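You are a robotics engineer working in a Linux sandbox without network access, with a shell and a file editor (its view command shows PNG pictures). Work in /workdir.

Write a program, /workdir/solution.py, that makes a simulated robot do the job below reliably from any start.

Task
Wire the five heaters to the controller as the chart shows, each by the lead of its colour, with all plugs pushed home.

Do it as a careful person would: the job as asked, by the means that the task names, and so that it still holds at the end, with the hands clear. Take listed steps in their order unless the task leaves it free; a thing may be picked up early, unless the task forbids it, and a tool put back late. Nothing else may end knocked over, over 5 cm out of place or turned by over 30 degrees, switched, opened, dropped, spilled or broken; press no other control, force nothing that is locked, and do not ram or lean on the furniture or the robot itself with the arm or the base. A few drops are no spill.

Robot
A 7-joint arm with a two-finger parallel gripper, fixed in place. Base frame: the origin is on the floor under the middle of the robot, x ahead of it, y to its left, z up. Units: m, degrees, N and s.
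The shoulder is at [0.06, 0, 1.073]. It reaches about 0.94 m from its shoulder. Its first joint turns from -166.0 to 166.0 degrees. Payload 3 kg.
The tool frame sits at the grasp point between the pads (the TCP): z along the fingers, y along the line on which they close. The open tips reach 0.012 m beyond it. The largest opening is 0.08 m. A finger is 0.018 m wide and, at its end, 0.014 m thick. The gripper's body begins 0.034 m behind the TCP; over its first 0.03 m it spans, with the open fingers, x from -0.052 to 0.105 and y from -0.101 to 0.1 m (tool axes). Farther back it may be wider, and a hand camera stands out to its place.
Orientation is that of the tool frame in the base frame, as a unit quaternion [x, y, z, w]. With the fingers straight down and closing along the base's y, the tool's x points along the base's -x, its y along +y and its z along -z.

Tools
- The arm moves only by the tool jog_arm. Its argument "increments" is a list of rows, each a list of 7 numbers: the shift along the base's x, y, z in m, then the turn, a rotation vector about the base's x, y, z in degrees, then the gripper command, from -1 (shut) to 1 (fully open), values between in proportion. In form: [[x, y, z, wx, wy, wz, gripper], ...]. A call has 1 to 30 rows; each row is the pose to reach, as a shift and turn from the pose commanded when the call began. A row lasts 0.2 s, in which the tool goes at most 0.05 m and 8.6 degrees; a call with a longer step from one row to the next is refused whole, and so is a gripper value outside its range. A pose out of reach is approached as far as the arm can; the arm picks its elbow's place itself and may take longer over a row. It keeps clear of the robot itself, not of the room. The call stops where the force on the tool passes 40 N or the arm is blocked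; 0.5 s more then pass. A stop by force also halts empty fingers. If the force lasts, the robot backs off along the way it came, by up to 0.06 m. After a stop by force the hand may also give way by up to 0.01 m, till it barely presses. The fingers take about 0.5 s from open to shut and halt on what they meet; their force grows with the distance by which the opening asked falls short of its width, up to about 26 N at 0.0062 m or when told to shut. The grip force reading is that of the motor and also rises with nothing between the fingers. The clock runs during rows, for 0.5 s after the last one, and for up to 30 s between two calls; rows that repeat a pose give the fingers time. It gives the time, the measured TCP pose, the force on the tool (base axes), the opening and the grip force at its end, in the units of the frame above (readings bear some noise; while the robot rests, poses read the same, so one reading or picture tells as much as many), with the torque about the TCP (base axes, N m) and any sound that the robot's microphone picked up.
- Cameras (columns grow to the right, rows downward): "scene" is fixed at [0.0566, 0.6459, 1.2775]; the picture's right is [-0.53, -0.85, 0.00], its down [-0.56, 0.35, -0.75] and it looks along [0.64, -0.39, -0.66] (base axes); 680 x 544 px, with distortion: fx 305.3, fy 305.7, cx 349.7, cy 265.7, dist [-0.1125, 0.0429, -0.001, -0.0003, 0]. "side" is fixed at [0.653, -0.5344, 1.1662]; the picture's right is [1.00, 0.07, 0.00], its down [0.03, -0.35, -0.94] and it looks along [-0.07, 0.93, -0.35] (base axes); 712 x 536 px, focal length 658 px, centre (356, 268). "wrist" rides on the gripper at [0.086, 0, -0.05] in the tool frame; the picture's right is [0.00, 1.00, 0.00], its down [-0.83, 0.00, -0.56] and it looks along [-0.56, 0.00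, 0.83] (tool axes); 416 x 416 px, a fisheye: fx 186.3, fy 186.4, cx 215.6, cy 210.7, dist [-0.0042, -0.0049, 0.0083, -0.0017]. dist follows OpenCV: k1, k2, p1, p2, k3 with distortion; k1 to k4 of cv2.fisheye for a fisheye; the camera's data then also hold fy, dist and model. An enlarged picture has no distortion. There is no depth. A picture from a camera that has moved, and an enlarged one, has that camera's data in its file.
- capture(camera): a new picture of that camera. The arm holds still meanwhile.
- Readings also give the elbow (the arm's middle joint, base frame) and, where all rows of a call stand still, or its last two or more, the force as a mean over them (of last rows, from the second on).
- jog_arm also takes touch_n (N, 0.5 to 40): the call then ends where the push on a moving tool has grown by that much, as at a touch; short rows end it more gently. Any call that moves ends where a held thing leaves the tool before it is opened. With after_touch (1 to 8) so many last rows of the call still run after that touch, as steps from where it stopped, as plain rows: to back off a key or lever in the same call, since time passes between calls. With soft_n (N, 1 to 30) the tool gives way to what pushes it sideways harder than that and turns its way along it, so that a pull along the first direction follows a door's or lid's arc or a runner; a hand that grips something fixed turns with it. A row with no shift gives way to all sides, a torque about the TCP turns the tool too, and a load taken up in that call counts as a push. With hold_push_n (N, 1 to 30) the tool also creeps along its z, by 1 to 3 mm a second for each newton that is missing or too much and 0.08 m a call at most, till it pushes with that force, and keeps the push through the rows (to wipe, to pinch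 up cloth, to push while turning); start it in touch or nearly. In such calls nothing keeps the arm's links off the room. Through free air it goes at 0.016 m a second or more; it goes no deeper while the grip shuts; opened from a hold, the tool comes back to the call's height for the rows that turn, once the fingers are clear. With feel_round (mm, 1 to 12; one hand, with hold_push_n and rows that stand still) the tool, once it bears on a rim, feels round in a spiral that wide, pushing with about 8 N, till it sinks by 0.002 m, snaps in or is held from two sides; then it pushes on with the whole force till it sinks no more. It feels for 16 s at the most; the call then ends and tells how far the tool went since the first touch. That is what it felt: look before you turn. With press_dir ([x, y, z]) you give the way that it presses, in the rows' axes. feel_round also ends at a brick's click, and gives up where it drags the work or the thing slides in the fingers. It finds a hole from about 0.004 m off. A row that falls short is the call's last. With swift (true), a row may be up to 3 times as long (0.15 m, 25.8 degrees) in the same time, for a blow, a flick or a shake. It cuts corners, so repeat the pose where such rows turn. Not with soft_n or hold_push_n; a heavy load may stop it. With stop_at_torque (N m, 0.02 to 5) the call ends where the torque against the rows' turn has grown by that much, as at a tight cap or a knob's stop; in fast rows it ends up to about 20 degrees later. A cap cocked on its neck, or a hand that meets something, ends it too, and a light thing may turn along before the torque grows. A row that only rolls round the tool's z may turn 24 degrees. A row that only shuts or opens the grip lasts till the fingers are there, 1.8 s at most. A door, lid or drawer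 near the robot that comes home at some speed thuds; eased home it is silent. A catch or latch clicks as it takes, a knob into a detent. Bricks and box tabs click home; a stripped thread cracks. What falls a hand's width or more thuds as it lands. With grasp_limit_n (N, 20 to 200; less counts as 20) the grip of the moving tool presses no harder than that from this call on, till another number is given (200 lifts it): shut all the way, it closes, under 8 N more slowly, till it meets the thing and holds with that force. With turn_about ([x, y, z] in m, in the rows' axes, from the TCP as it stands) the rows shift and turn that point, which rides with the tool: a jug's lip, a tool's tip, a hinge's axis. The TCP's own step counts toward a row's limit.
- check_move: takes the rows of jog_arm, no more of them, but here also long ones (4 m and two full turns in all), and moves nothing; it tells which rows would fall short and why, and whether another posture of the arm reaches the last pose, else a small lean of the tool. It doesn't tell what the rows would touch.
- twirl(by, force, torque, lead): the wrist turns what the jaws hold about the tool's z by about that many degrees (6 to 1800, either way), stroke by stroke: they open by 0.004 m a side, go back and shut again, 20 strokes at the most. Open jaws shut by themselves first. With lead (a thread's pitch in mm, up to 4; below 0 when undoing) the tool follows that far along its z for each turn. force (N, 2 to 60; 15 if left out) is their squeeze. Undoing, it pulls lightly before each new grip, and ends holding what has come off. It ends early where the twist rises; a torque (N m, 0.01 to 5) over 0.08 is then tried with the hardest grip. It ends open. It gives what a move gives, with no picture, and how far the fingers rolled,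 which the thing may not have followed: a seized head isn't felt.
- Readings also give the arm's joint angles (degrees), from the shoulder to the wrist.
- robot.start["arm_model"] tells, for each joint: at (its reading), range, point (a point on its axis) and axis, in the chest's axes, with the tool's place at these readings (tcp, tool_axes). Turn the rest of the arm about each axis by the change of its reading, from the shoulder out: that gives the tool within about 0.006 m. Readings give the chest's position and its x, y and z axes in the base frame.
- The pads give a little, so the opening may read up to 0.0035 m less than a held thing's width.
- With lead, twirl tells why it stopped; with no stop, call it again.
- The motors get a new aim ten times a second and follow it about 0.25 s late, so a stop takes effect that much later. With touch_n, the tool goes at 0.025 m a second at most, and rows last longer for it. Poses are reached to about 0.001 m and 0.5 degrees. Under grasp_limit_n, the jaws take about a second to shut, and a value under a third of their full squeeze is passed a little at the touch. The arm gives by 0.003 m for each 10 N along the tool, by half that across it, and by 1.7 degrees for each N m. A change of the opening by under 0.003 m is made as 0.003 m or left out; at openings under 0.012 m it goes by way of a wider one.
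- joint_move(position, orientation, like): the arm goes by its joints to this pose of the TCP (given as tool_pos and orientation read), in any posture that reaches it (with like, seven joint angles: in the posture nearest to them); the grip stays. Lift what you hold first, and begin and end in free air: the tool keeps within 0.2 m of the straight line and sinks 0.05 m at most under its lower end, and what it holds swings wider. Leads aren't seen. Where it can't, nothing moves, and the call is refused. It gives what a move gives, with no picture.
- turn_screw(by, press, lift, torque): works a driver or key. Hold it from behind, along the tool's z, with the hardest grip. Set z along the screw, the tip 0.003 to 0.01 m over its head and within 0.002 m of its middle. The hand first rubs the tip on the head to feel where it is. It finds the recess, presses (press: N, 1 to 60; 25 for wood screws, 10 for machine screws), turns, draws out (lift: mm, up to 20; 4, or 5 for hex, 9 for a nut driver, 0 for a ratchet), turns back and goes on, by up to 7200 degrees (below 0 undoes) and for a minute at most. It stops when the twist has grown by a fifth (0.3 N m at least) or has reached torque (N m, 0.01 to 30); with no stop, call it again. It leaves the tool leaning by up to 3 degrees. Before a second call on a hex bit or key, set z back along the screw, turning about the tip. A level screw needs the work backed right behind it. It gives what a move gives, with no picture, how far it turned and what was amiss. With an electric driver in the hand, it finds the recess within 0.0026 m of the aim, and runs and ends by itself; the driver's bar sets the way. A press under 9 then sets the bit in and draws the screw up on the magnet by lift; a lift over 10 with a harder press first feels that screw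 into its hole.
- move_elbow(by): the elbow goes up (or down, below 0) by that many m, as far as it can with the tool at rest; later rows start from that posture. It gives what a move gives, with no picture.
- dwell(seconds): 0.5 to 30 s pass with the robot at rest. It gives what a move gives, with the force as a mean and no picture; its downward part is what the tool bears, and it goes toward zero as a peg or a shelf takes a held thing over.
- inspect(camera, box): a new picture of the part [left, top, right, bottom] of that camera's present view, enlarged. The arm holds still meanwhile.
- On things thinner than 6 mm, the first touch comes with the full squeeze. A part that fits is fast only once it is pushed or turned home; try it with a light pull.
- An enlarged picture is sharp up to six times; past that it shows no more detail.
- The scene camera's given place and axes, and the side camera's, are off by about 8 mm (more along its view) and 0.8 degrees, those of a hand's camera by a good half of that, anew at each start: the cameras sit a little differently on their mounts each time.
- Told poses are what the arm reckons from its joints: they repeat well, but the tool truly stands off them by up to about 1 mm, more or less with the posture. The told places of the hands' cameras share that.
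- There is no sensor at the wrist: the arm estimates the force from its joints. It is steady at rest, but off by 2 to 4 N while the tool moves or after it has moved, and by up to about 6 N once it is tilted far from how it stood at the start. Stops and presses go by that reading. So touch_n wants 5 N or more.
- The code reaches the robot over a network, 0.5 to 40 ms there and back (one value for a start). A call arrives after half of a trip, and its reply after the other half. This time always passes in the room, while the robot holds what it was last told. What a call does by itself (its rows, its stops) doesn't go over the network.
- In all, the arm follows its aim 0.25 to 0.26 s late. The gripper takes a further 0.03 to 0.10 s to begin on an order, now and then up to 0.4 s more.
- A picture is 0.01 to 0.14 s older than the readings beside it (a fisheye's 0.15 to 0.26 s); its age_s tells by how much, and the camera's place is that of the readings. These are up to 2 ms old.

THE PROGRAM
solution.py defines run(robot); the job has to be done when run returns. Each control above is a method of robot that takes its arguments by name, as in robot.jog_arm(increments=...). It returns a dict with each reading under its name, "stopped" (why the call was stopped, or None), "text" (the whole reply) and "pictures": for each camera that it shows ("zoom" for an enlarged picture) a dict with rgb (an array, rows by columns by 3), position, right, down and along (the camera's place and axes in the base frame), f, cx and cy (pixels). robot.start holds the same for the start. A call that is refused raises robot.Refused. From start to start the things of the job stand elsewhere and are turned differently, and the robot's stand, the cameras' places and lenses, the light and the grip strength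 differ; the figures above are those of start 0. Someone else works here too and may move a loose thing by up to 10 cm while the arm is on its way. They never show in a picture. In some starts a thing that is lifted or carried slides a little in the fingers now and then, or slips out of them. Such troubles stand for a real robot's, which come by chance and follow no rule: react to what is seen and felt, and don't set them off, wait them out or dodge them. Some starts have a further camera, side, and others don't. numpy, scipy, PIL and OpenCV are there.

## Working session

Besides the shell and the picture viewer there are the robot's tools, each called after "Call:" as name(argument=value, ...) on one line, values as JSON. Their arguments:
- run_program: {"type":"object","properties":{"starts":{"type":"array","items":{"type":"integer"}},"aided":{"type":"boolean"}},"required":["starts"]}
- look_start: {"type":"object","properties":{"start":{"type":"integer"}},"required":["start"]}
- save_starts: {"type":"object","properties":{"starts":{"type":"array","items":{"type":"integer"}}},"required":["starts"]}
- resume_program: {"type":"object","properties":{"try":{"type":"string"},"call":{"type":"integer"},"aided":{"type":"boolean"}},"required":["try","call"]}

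Start 0 reads:
clock: 0.0
tool_pos: [0.3931, 0.1911, 1.0888]
orientation: [0.0, 1.0, 0.0, -0.001]
contact_force: [0.0, 0.0, 0.0]
wrist_torque: [0.0, 0.0, 0.0]
finger_gap: 0.08
gripper_force: 0.2
joint angles: [27.1, -29.8, 2.5, 145.5, 1.4, 64.4, 28.7]
elbow: [-0.0181, -0.0359, 1.3879]
chest position: [-0.0, -0.0, 1.073]
chest axes: [[1.0, 0.0, 0.0], [0.0, 1.0, 0.0], [0.0, 0.0, 1.0]]
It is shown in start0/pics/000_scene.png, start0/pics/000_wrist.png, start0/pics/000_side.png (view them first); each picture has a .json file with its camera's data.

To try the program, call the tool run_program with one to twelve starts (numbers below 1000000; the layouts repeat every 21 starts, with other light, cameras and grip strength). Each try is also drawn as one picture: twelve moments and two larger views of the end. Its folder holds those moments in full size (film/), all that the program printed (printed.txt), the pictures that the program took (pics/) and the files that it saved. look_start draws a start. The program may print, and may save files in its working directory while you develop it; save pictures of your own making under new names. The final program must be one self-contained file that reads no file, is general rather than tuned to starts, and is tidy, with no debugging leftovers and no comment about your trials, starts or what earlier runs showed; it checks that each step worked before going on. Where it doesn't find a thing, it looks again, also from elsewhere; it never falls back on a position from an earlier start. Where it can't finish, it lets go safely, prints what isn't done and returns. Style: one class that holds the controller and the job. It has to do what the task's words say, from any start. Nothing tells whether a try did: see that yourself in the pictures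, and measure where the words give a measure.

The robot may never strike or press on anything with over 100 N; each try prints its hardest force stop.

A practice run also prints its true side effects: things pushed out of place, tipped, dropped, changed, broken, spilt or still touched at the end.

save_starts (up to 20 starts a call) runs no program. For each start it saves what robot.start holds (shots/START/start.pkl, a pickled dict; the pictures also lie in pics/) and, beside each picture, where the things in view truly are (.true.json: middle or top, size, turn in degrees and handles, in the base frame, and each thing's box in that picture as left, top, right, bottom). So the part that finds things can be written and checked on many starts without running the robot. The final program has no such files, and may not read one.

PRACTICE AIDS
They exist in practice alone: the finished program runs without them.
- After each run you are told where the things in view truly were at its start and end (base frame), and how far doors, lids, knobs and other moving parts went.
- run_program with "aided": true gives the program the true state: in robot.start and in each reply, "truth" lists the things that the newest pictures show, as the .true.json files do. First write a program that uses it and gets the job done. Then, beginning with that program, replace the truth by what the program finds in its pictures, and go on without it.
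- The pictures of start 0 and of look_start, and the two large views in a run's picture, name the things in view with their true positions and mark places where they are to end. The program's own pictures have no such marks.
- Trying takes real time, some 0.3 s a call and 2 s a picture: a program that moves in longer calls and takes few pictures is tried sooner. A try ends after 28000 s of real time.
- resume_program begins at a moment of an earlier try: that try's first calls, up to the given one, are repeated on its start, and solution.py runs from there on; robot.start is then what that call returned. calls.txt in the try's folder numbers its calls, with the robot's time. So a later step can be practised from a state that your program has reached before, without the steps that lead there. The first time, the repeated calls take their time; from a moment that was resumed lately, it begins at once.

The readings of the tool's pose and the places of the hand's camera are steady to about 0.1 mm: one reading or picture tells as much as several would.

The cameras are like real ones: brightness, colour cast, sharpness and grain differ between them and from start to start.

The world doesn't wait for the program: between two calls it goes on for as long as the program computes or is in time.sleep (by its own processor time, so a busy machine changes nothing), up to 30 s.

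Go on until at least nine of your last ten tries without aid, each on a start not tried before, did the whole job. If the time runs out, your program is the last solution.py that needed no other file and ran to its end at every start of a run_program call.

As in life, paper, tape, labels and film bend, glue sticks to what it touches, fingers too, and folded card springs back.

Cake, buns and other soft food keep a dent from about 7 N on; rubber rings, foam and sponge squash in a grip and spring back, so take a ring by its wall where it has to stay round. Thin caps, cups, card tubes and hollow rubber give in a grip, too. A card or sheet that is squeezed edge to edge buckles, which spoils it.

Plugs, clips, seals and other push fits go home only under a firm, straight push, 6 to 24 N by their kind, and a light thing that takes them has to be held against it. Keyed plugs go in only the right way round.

```bash
cd /workdir; ls -laR . | head -50; cat start0/pics/*.json; nproc; free -g; python3 -V; pip list 2>/dev/null
```

```text
.:
total 16
drwxr-xr-x  4 agent agent 4096 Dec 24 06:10 .
drwxr-xr-x 22 root  root  4096 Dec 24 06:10 ..
drwxr-xr-x  2 agent agent 4096 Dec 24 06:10 pics
drwxr-xr-x  3 agent agent 4096 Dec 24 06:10 start0

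./pics:
total 8
drwxr-xr-x 2 agent agent 4096 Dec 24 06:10 .
drwxr-xr-x 4 agent agent 4096 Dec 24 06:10 ..

./start0:
total 12
drwxr-xr-x 3 agent agent 4096 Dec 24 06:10 .
drwxr-xr-x 4 agent agent 4096 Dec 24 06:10 ..
drwxr-xr-x 2 agent agent 4096 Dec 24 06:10 pics

./start0/pics:
total 1432
drwxr-xr-x 2 agent agent   4096 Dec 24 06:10 .
drwxr-xr-x 3 agent agent   4096 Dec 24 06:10 ..
-rw-r--r-- 1 agent agent    278 Jan  1  1970 000_scene.json
-rw-r--r-- 1 agent agent 578228 Jan  1  1970 000_scene.png
-rw-r--r-- 1 agent agent    194 Jan  1  1970 000_side.json
-rw-r--r-- 1 agent agent 623833 Jan  1  1970 000_side.png
-rw-r--r-- 1 agent agent    274 Jan  1  1970 000_wrist.json
-rw-r--r-- 1 agent agent 234197 Jan  1  1970 000_wrist.png
{"position": [0.0566, 0.6459, 1.2775], "right": [-0.5256, -0.8507, 0.0], "down": [-0.5641, 0.3485, -0.7485], "along": [0.6368, -0.3934, -0.6631], "f": 305.3, "cx": 349.7, "cy": 265.7, "fy": 305.7, "dist": [-0.1125, 0.0429, -0.001, -0.0003, 0], "model": "radial", "age_s": 0.034}{"position": [0.653, -0.5344, 1.1662], "right": [0.9973, 0.0734, 0.0], "down": [0.0257, -0.35, -0.9364], "along": [-0.0687, 0.9339, -0.351], "f": 657.7, "cx": 356.0, "cy": 268.0, "age_s": 0.041}{"position": [0.3075, 0.1919, 1.1389], "right": [0.0006, 1.0, 0.0003], "down": [0.8267, -0.0007, 0.5627], "along": [0.5627, -0.0002, -0.8267], "f": 186.3, "cx": 215.6, "cy": 210.7, "fy": 186.4, "dist": [-0.0042, -0.0049, 0.0083, -0.0017], "model": "fisheye", "age_s": 0.218}2
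               total        used        free      shared  buff/cache   available
Mem:               3           0           3           0           0           3
Swap:              0           0           0
Python 3.13.15
```

View /workdir/start0/pics/000_scene.png

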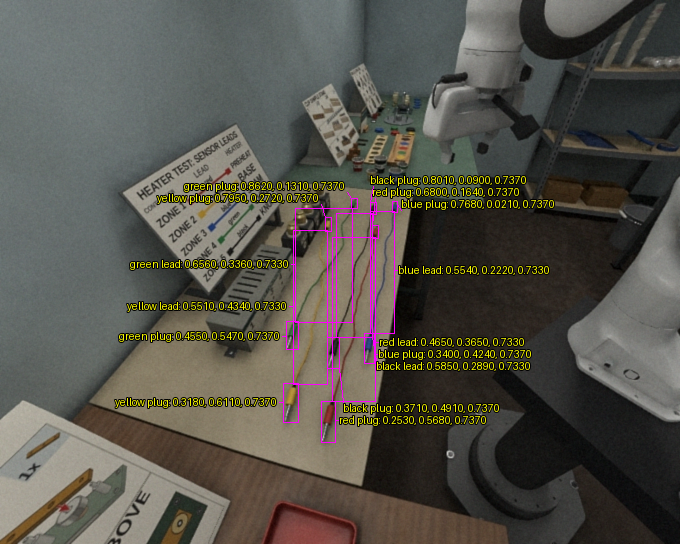

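View /workdir/start0/pics/000_wrist.png

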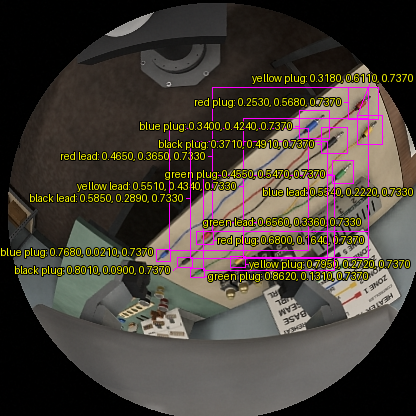

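View /workdir/start0/pics/000_side.png

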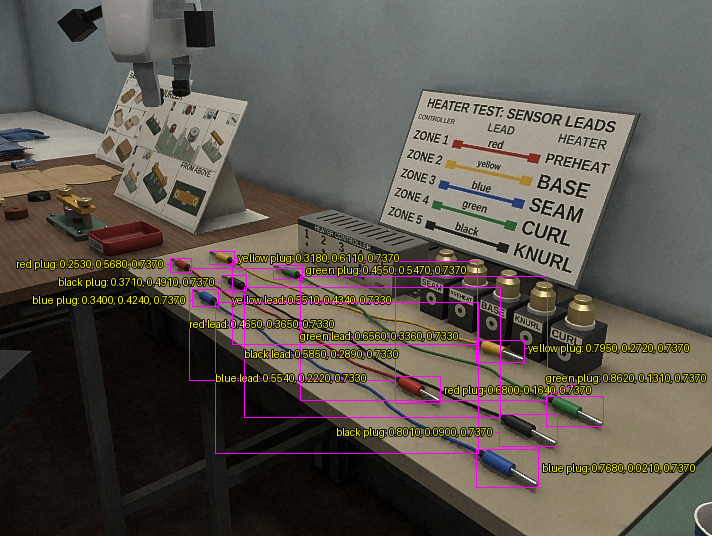

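Call:
save_starts(starts=[0,1,2,3,4,5,6,7,8,9,10,11,12,13,14,15,16,17,18,19])

```text
shots/0: start.pkl, pics/000_scene.true.json, pics/000_wrist.true.json, pics/000_side.true.json
shots/1: start.pkl, pics/000_scene.true.json, pics/000_wrist.true.json, pics/000_side.true.json
shots/2: start.pkl, pics/000_scene.true.json, pics/000_wrist.true.json, pics/000_side.true.json
shots/3: start.pkl, pics/000_scene.true.json, pics/000_wrist.true.json, pics/000_side.true.json
shots/4: start.pkl, pics/000_scene.true.json, pics/000_wrist.true.json, pics/000_side.true.json
shots/5: start.pkl, pics/000_scene.true.json, pics/000_wrist.true.json, pics/000_side.true.json
shots/6: start.pkl, pics/000_scene.true.json, pics/000_wrist.true.json, pics/000_side.true.json
shots/7: start.pkl, pics/000_scene.true.json, pics/000_wrist.true.json, pics/000_side.true.json
shots/8: start.pkl, pics/000_scene.true.json, pics/000_wrist.true.json, pics/000_side.true.json
shots/9: start.pkl, pics/000_scene.true.json, pics/000_wrist.true.json, pics/000_side.true.json
shots/10: start.pkl, pics/000_scene.true.json, pics/000_wrist.true.json, pics/000_side.true.json
shots/11: start.pkl, pics/000_scene.true.json, pics/000_wrist.true.json, pics/000_side.true.json
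shots/12: start.pkl, pics/000_scene.true.json, pics/000_wrist.true.json, pics/000_side.true.json
shots/13: start.pkl, pics/000_scene.true.json, pics/000_wrist.true.json, pics/000_side.true.json
shots/14: start.pkl, pics/000_scene.true.json, pics/000_wrist.true.json, pics/000_side.true.json
shots/15: start.pkl, pics/000_scene.true.json, pics/000_wrist.true.json, pics/000_side.true.json
shots/16: start.pkl, pics/000_scene.true.json, pics/000_wrist.true.json, pics/000_side.true.json
shots/17: start.pkl, pics/000_scene.true.json, pics/000_wrist.true.json, pics/000_side.true.json
shots/18: start.pkl, pics/000_scene.true.json, pics/000_wrist.true.json, pics/000_side.true.json
shots/19: start.pkl, pics/000_scene.true.json, pics/000_wrist.true.json, pics/000_side.true.json
```

```bash
cd /workdir; ls -R shots | head -40; cat shots/0/pics/*scene.true.json; python3 -c "
import cv2, scipy, numpy, PIL; print(cv2.__version__, scipy.__version__, numpy.__version__, PIL.__version__)"; fc-list | head; find / -name "*.ttf" -o -name "*.otf" 2>/dev/null | head -20
```

```text
shots:
0
1
10
11
12
13
14
15
16
17
18
19
2
3
4
5
6
7
8
9

shots/0:
pics
start.pkl

shots/0/pics:
000_scene.json
000_scene.png
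000_scene.true.json
000_side.json
000_side.png
000_side.true.json
000_wrist.json
000_wrist.png
000_wrist.true.json

shots/1:
pics
start.pkl
{"time_s": 0.0, "things": [{"name": "red lead", "centre": [0.465, 0.365, 0.733], "corners": [[0.278, 0.545, 0.737], [0.655, 0.188, 0.737], [0.655, 0.188, 0.737], [0.278, 0.545, 0.737]], "top_z": 0.737, "box": [332, 237, 375, 401]}, {"name": "red plug", "centre": [0.253, 0.568, 0.737], "size": [0.015, 0.015, 0.072], "yaw": -134.0, "tilt": 90, "foot_top_z": [0.729, 0.746], "box": [321, 401, 335, 442]}, {"name": "red plug", "centre": [0.68, 0.164, 0.737], "size": [0.015, 0.015, 0.072], "yaw": 47.0, "tilt": 90, "foot_top_z": [0.729, 0.746], "box": [372, 225, 378, 238]}, {"name": "yellow lead", "centre": [0.551, 0.434, 0.733], "corners": [[0.345, 0.59, 0.737], [0.768, 0.293, 0.737], [0.768, 0.293, 0.737], [0.345, 0.59, 0.737]], "top_z": 0.737, "box": [293, 230, 327, 384]}, {"name": "yellow plug", "centre": [0.318, 0.611, 0.737], "size": [0.015, 0.015, 0.072], "yaw": -128.0, "tilt": 90, "foot_top_z": [0.729, 0.746], "box": [283, 383, 298, 422]}, {"name": "yellow plug", "centre": [0.795, 0.272, 0.737], "size": [0.015, 0.015, 0.072], "yaw": 52.0, "tilt": 90, "foot_top_z": [0.729, 0.746], "box": [325, 217, 331, 231]}, {"name": "blue lead", "centre": [0.554, 0.222, 0.733], "corners": [[0.365, 0.401, 0.737], [0.743, 0.044, 0.737], [0.743, 0.044, 0.737], [0.365, 0.401, 0.737]], "top_z": 0.737, "box": [370, 211, 394, 333]}, {"name": "blue plug", "centre": [0.34, 0.424, 0.737], "size": [0.015, 0.015, 0.072], "yaw": 48.0, "tilt": 90, "foot_top_z": [0.73, 0.745], "box": [364, 333, 374, 363]}, {"name": "blue plug", "centre": [0.768, 0.021, 0.737], "size": [0.015, 0.015, 0.072], "yaw": 49.0, "tilt": 90, "foot_top_z": [0.73, 0.745], "box": [392, 201, 397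, 212]}, {"name": "green lead", "centre": [0.656, 0.336, 0.733], "corners": [[0.482, 0.526, 0.737], [0.838, 0.156, 0.737], [0.838, 0.156, 0.737], [0.482, 0.526, 0.737]], "top_z": 0.737, "box": [295, 208, 352, 322]}, {"name": "green plug", "centre": [0.455, 0.547, 0.737], "size": [0.015, 0.015, 0.072], "yaw": 51.0, "tilt": 90, "foot_top_z": [0.729, 0.746], "box": [286, 321, 298, 349]}, {"name": "green plug", "centre": [0.862, 0.131, 0.737], "size": [0.015, 0.015, 0.072], "yaw": -136.0, "tilt": 90, "foot_top_z": [0.729, 0.746], "box": [351, 198, 357, 208]}, {"name": "black lead", "centre": [0.585, 0.289, 0.733], "corners": [[0.396, 0.468, 0.737], [0.776, 0.113, 0.737], [0.776, 0.113, 0.737], [0.396, 0.468, 0.737]], "top_z": 0.737, "box": [336, 213, 372, 337]}, {"name": "black plug", "centre": [0.371, 0.491, 0.737], "size": [0.015, 0.015, 0.072], "yaw": -134.0, "tilt": 90, "foot_top_z": [0.729, 0.746], "box": [327, 337, 339, 368]}, {"name": "black plug", "centre": [0.801, 0.09, 0.737], "size": [0.015, 0.015, 0.072], "yaw": 47.0, "tilt": 90, "foot_top_z": [0.729, 0.746], "box": [370, 202, 376, 214]}]}4.12.0 1.16.1 2.3.5 12.3.0
```

```bash
cd /workdir; python3 -c "
import pickle,json,numpy as np
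s=pickle.load(open('shots/0/start.pkl','rb'))
for k,v in s.items():
    if k=='pictures':
        for c,p in v.items(): print(c,{a:(b.shape if a=='rgb' else b) for a,b in p.items()})
    else: print(k,v)
for i in range(20):
    s=pickle.load(open(f'shots/{i}/start.pkl','rb'))
    print(i,s['tool_pos'],s['orientation'],s['chest position'] if 'chest position' in s else '',{c:(p['position'],p['rgb'].shape,p['f']) for c,p in s['pictures'].items()})
"
python3 -c "
import cv2,numpy as np
for cam in ['scene','side','wrist']:
  for k in range(0,20,10):
    ims=[]
    for i in range(k,k+10):
        im=cv2.imread(f'shots/{i}/pics/000_{cam}.png')
        im=cv2.resize(im,(500,400) if cam!='wrist' else (416,416),interpolation=cv2.INTER_AREA)
        cv2.putText(im,str(i),(5,25),0,0.9,(0,255,255),2)
        ims.append(im)
    ims+= [ims[0]*0]*2
    cv2.imwrite(f'm_{cam}_{k}.jpg',np.vstack([np.hstack(ims[j:j+4]) for j in (0,4,8)]))
"
```

```text
stopped None
text clock: 0.0
tool_pos: [0.3931, 0.1911, 1.0888]
orientation: [0.0, 1.0, 0.0, -0.001]
contact_force: [0.0, 0.0, 0.0]
wrist_torque: [0.0, 0.0, 0.0]
finger_gap: 0.08
gripper_force: 0.2
joint angles: [27.1, -29.8, 2.5, 145.5, 1.4, 64.4, 28.7]
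elbow: [-0.0181, -0.0359, 1.3879]
chest position: [-0.0, -0.0, 1.073]
chest axes: [[1.0, 0.0, 0.0], [0.0, 1.0, 0.0], [0.0, 0.0, 1.0]]
clock 0.0
tool_pos [0.3931, 0.1911, 1.0888]
orientation [0.0, 1.0, 0.0, -0.001]
contact_force [0.0, 0.0, 0.0]
wrist_torque [0.0, 0.0, 0.0]
finger_gap 0.08
gripper_force 0.2
joint angles [27.1, -29.8, 2.5, 145.5, 1.4, 64.4, 28.7]
elbow [-0.0181, -0.0359, 1.3879]
chest position [-0.0, -0.0, 1.073]
chest axes [[1.0, 0.0, 0.0], [0.0, 1.0, 0.0], [0.0, 0.0, 1.0]]
scene {'position': array([0.0566, 0.6459, 1.2775]), 'right': array([-0.5256, -0.8507,  0.    ]), 'down': array([-0.5641,  0.3485, -0.7485]), 'along': array([ 0.6368, -0.3934, -0.6631]), 'f': 305.3, 'cx': 349.7, 'cy': 265.7, 'fy': 305.7, 'dist': array([-0.1125,  0.0429, -0.001 , -0.0003,  0.    ]), 'model': 'radial', 'age_s': 0.034, 'rgb': (544, 680, 3)}
wrist {'position': array([0.3075, 0.1919, 1.1389]), 'right': array([6.e-04, 1.e+00, 3.e-04]), 'down': array([ 8.267e-01, -7.000e-04,  5.627e-01]), 'along': array([ 5.627e-01, -2.000e-04, -8.267e-01]), 'f': 186.3, 'cx': 215.6, 'cy': 210.7, 'fy': 186.4, 'dist': array([-0.0042, -0.0049,  0.0083, -0.0017]), 'model': 'fisheye', 'age_s': 0.218, 'rgb': (416, 416, 3)}
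side {'position': array([ 0.653 , -0.5344,  1.1662]), 'right': array([0.9973, 0.0734, 0.    ]), 'down': array([ 0.0257, -0.35  , -0.9364]), 'along': array([-0.0687,  0.9339, -0.351 ]), 'f': 657.7, 'cx': 356.0, 'cy': 268.0, 'age_s': 0.041, 'rgb': (536, 712, 3)}
arm_model {'at': [27.1, -29.82, 2.5, 145.52, 1.4, 64.35, 28.66], 'range': [[-164.0, 164.0], [-99.0, 99.0], [-164.0, 164.0], [6.0, 174.0], [-164.0, 164.0], [-33.0, 179.0], [-209.0, 119.0]], 'point': [[0.06, 0.0, 0.0], [0.06, 0.0, 0.0], [-0.0799, -0.0716, 0.2742], [-0.0179, -0.0358, 0.3151], [0.3161, 0.1491, 0.2228], [0.3161, 0.1491, 0.2228], [0.3932, 0.1912, 0.1157]], 'axis': [[0.0, 0.0, 1.0], [-0.4555, 0.8902, 0.0], [-0.4427, -0.2265, 0.8676], [-0.4888, 0.8722, -0.0217], [0.7905, 0.4322, -0.4339], [-0.4796, 0.8775, 0.0003], [-0.0012, -0.0003, -1.0]], 'slides': [False, False, False, False, False, False, False], 'tcp': [0.3931, 0.1912, 0.0157], 'tool_axes': [[-1.0, 0.0, 0.0012], [0.0, 1.0, -0.0003], [-0.0012, -0.0003, -1.0]]}
0 [0.3931, 0.1911, 1.0888] [0.0, 1.0, 0.0, -0.001] [-0.0, -0.0, 1.073] {'scene': (array([0.0566, 0.6459, 1.2775]), (544, 680, 3), 305.3), 'wrist': (array([0.3075, 0.1919, 1.1389]), (416, 416, 3), 186.3), 'side': (array([ 0.653 , -0.5344,  1.1662]), (536, 712, 3), 657.7)}
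1 [0.4676, 0.1295, 1.0234] [0.0, 1.0, 0.0, 0.0] [-0.0002, 0.0001, 1.0729] {'scene': (array([0.0578, 0.648 , 1.2777]), (544, 680, 3), 297.5), 'wrist': (array([0.3821, 0.1299, 1.0735]), (416, 416, 3), 186.3), 'side': (array([ 0.4769, -0.9139,  1.3844]), (536, 712, 3), 736.3)}
2 [0.0871, 0.4988, 1.0514] [0.0, 1.0, 0.001, 0.0] [0.0002, -0.0001, 1.0731] {'scene': (array([ 0.4037, -0.6407,  1.4414]), (544, 680, 3), 342.5), 'wrist': (array([0.0017, 0.4987, 1.1011]), (416, 416, 3), 186.3), 'side': (array([ 0.6073, -0.486 ,  1.3753]), (536, 712, 3), 573.6)}
3 [0.444, 0.2216, 1.0779] [0.0, 1.0, 0.0, 0.0] [-0.0001, 0.0001, 1.073] {'scene': (array([0.056 , 0.645 , 1.2775]), (544, 680, 3), 329.6), 'wrist': (array([0.358 , 0.2222, 1.1278]), (416, 416, 3), 186.3), 'side': (array([ 0.5779, -1.0507,  1.8563]), (536, 712, 3), 736.3)}
4 [0.4699, -0.1217, 1.0016] [0.0, 1.0, 0.0, 0.0] [0.0001, 0.0002, 1.073] {'scene': (array([0.0516, 0.6434, 1.4364]), (544, 680, 3), 352.5), 'wrist': (array([ 0.3829, -0.1222,  1.0514]), (416, 416, 3), 186.3), 'side': (array([ 0.5203, -0.6401,  1.0724]), (536, 712, 3), 725.4)}
5 [0.4492, 0.0414, 1.0592] [0.0, 1.0, 0.001, 0.0] [-0.0001, 0.0003, 1.073] {'scene': (array([0.0575, 0.6469, 1.2778]), (544, 680, 3), 305.4), 'wrist': (array([0.3634, 0.0415, 1.1092]), (416, 416, 3), 186.3), 'side': (array([ 0.4728, -0.631 ,  1.0804]), (536, 712, 3), 736.3)}
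6 [0.3378, 0.3483, 1.0699] [0.0, 1.0, 0.001, -0.001] [0.0001, 0.0002, 1.0731] {'scene': (array([0.405 , 0.6471, 1.4357]), (544, 680, 3), 272.4), 'wrist': (array([0.2521, 0.3474, 1.1195]), (416, 416, 3), 186.3), 'side': (array([ 0.653 , -0.6124,  1.3614]), (536, 712, 3), 580.0)}
7 [0.3894, 0.0447, 1.0424] [0.0, 1.0, 0.0, 0.0] [0.0, -0.0001, 1.073] {'scene': (array([0.2216, 0.6436, 1.2762]), (544, 680, 3), 256.2), 'wrist': (array([0.3024, 0.0443, 1.0926]), (416, 416, 3), 186.3), 'side': (array([ 0.5277, -0.5972,  1.072 ]), (536, 712, 3), 735.4)}
8 [0.2085, 0.4597, 1.0603] [0.001, 1.0, 0.001, 0.001] [0.0, -0.0, 1.073] {'scene': (array([ 0.3989, -0.4926,  1.437 ]), (544, 680, 3), 336.6), 'wrist': (array([0.1223, 0.4605, 1.1101]), (416, 416, 3), 186.3), 'side': (array([ 0.9417, -1.3951,  1.2542]), (536, 712, 3), 736.3)}
9 [0.2946, 0.4552, 1.0144] [0.0, 1.0, 0.001, 0.0] [0.0001, -0.0, 1.073] {'scene': (array([ 0.2212, -0.4919,  1.4379]), (544, 680, 3), 292.7), 'wrist': (array([0.209 , 0.4557, 1.0642]), (416, 416, 3), 186.3), 'side': (array([ 0.5786, -0.5746,  1.2353]), (536, 712, 3), 684.4)}
10 [0.3931, 0.1633, 1.0097] [0.0, 1.0, 0.0, 0.0] [-0.0, -0.0, 1.073] {'scene': (array([0.0556, 0.4961, 1.2765]), (544, 680, 3), 331.0), 'wrist': (array([0.3061, 0.1634, 1.0597]), (416, 416, 3), 186.3), 'side': (array([-0.3413,  0.3158,  1.1717]), (536, 712, 3), 734.9)}
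11 [0.3666, 0.4234, 1.0258] [0.0, 1.0, 0.0, 0.0] [-0.0001, 0.0, 1.0731] {'scene': (array([ 0.404 , -0.4925,  1.2783]), (544, 680, 3), 360.5), 'wrist': (array([0.2802, 0.4239, 1.0757]), (416, 416, 3), 186.3), 'side': (array([ 0.6124, -0.6228,  1.2867]), (536, 712, 3), 634.8)}
12 [0.1768, 0.4063, 1.109] [0.001, 1.0, 0.0, 0.0] [-0.0001, -0.0, 1.0731] {'scene': (array([0.3974, 0.4964, 1.4349]), (544, 680, 3), 292.9), 'wrist': (array([0.0913, 0.4065, 1.159 ]), (416, 416, 3), 186.3), 'side': (array([ 0.9723, -1.2739,  1.2951]), (536, 712, 3), 736.3)}
13 [0.0809, 0.4732, 1.0249] [0.0, 1.0, 0.0, 0.0] [0.0001, 0.0002, 1.073] {'scene': (array([ 0.3982, -0.4913,  1.439 ]), (544, 680, 3), 357.4), 'wrist': (array([-0.0049,  0.4721,  1.0749]), (416, 416, 3), 186.3), 'side': (array([ 0.7968, -0.5021,  1.2518]), (536, 712, 3), 664.8)}
14 [0.3627, 0.4267, 1.0886] [0.0, 1.0, 0.0, 0.0] [0.0001, -0.0, 1.0729] {'scene': (array([0.0576, 0.4974, 1.2776]), (544, 680, 3), 317.7), 'wrist': (array([0.2758, 0.4265, 1.1387]), (416, 416, 3), 186.3), 'side': (array([ 0.9004, -1.4025,  1.4682]), (536, 712, 3), 736.3)}
15 [0.5472, -0.0318, 1.0711] [-0.001, 1.0, 0.0, 0.0] [0.0001, -0.0003, 1.0729] {'scene': (array([0.222 , 0.6446, 1.2756]), (544, 680, 3), 257.2), 'wrist': (array([ 0.4604, -0.032 ,  1.121 ]), (416, 416, 3), 186.3), 'side': (array([ 0.5633, -0.5536,  1.0702]), (536, 712, 3), 717.1)}
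16 [0.2403, 0.4726, 1.0785] [0.001, 1.0, 0.0, 0.0] [-0.0001, -0.0001, 1.0731] {'scene': (array([0.2227, 0.6455, 1.2753]), (544, 680, 3), 324.4), 'wrist': (array([0.1549, 0.4725, 1.1282]), (416, 416, 3), 186.3), 'side': (array([ 0.5432, -0.4508,  1.2368]), (536, 712, 3), 725.6)}
17 [0.4849, -0.0221, 1.0137] [0.0, 1.0, 0.0, 0.0] [-0.0001, 0.0, 1.0728] {'scene': (array([0.2252, 0.6465, 1.436 ]), (544, 680, 3), 292.0), 'wrist': (array([ 0.399 , -0.0213,  1.0636]), (416, 416, 3), 186.3), 'side': (array([ 0.56  , -0.606 ,  1.1055]), (536, 712, 3), 732.0)}
18 [0.446, 0.279, 1.0165] [0.0, 1.0, 0.0, 0.0] [-0.0001, -0.0001, 1.073] {'scene': (array([ 0.2205, -0.6419,  1.4378]), (544, 680, 3), 370.1), 'wrist': (array([0.3595, 0.2784, 1.0666]), (416, 416, 3), 186.3), 'side': (array([ 1.0258, -1.4101,  1.2486]), (536, 712, 3), 736.3)}
19 [0.3898, 0.1285, 1.0587] [0.0, 1.0, 0.0, -0.001] [-0.0002, 0.0001, 1.073] {'scene': (array([ 0.2191, -0.64  ,  1.2814]), (544, 680, 3), 292.1), 'wrist': (array([0.3036, 0.1292, 1.1089]), (416, 416, 3), 186.3), 'side': (array([ 0.4852, -0.6183,  1.2727]), (536, 712, 3), 677.3)}
```

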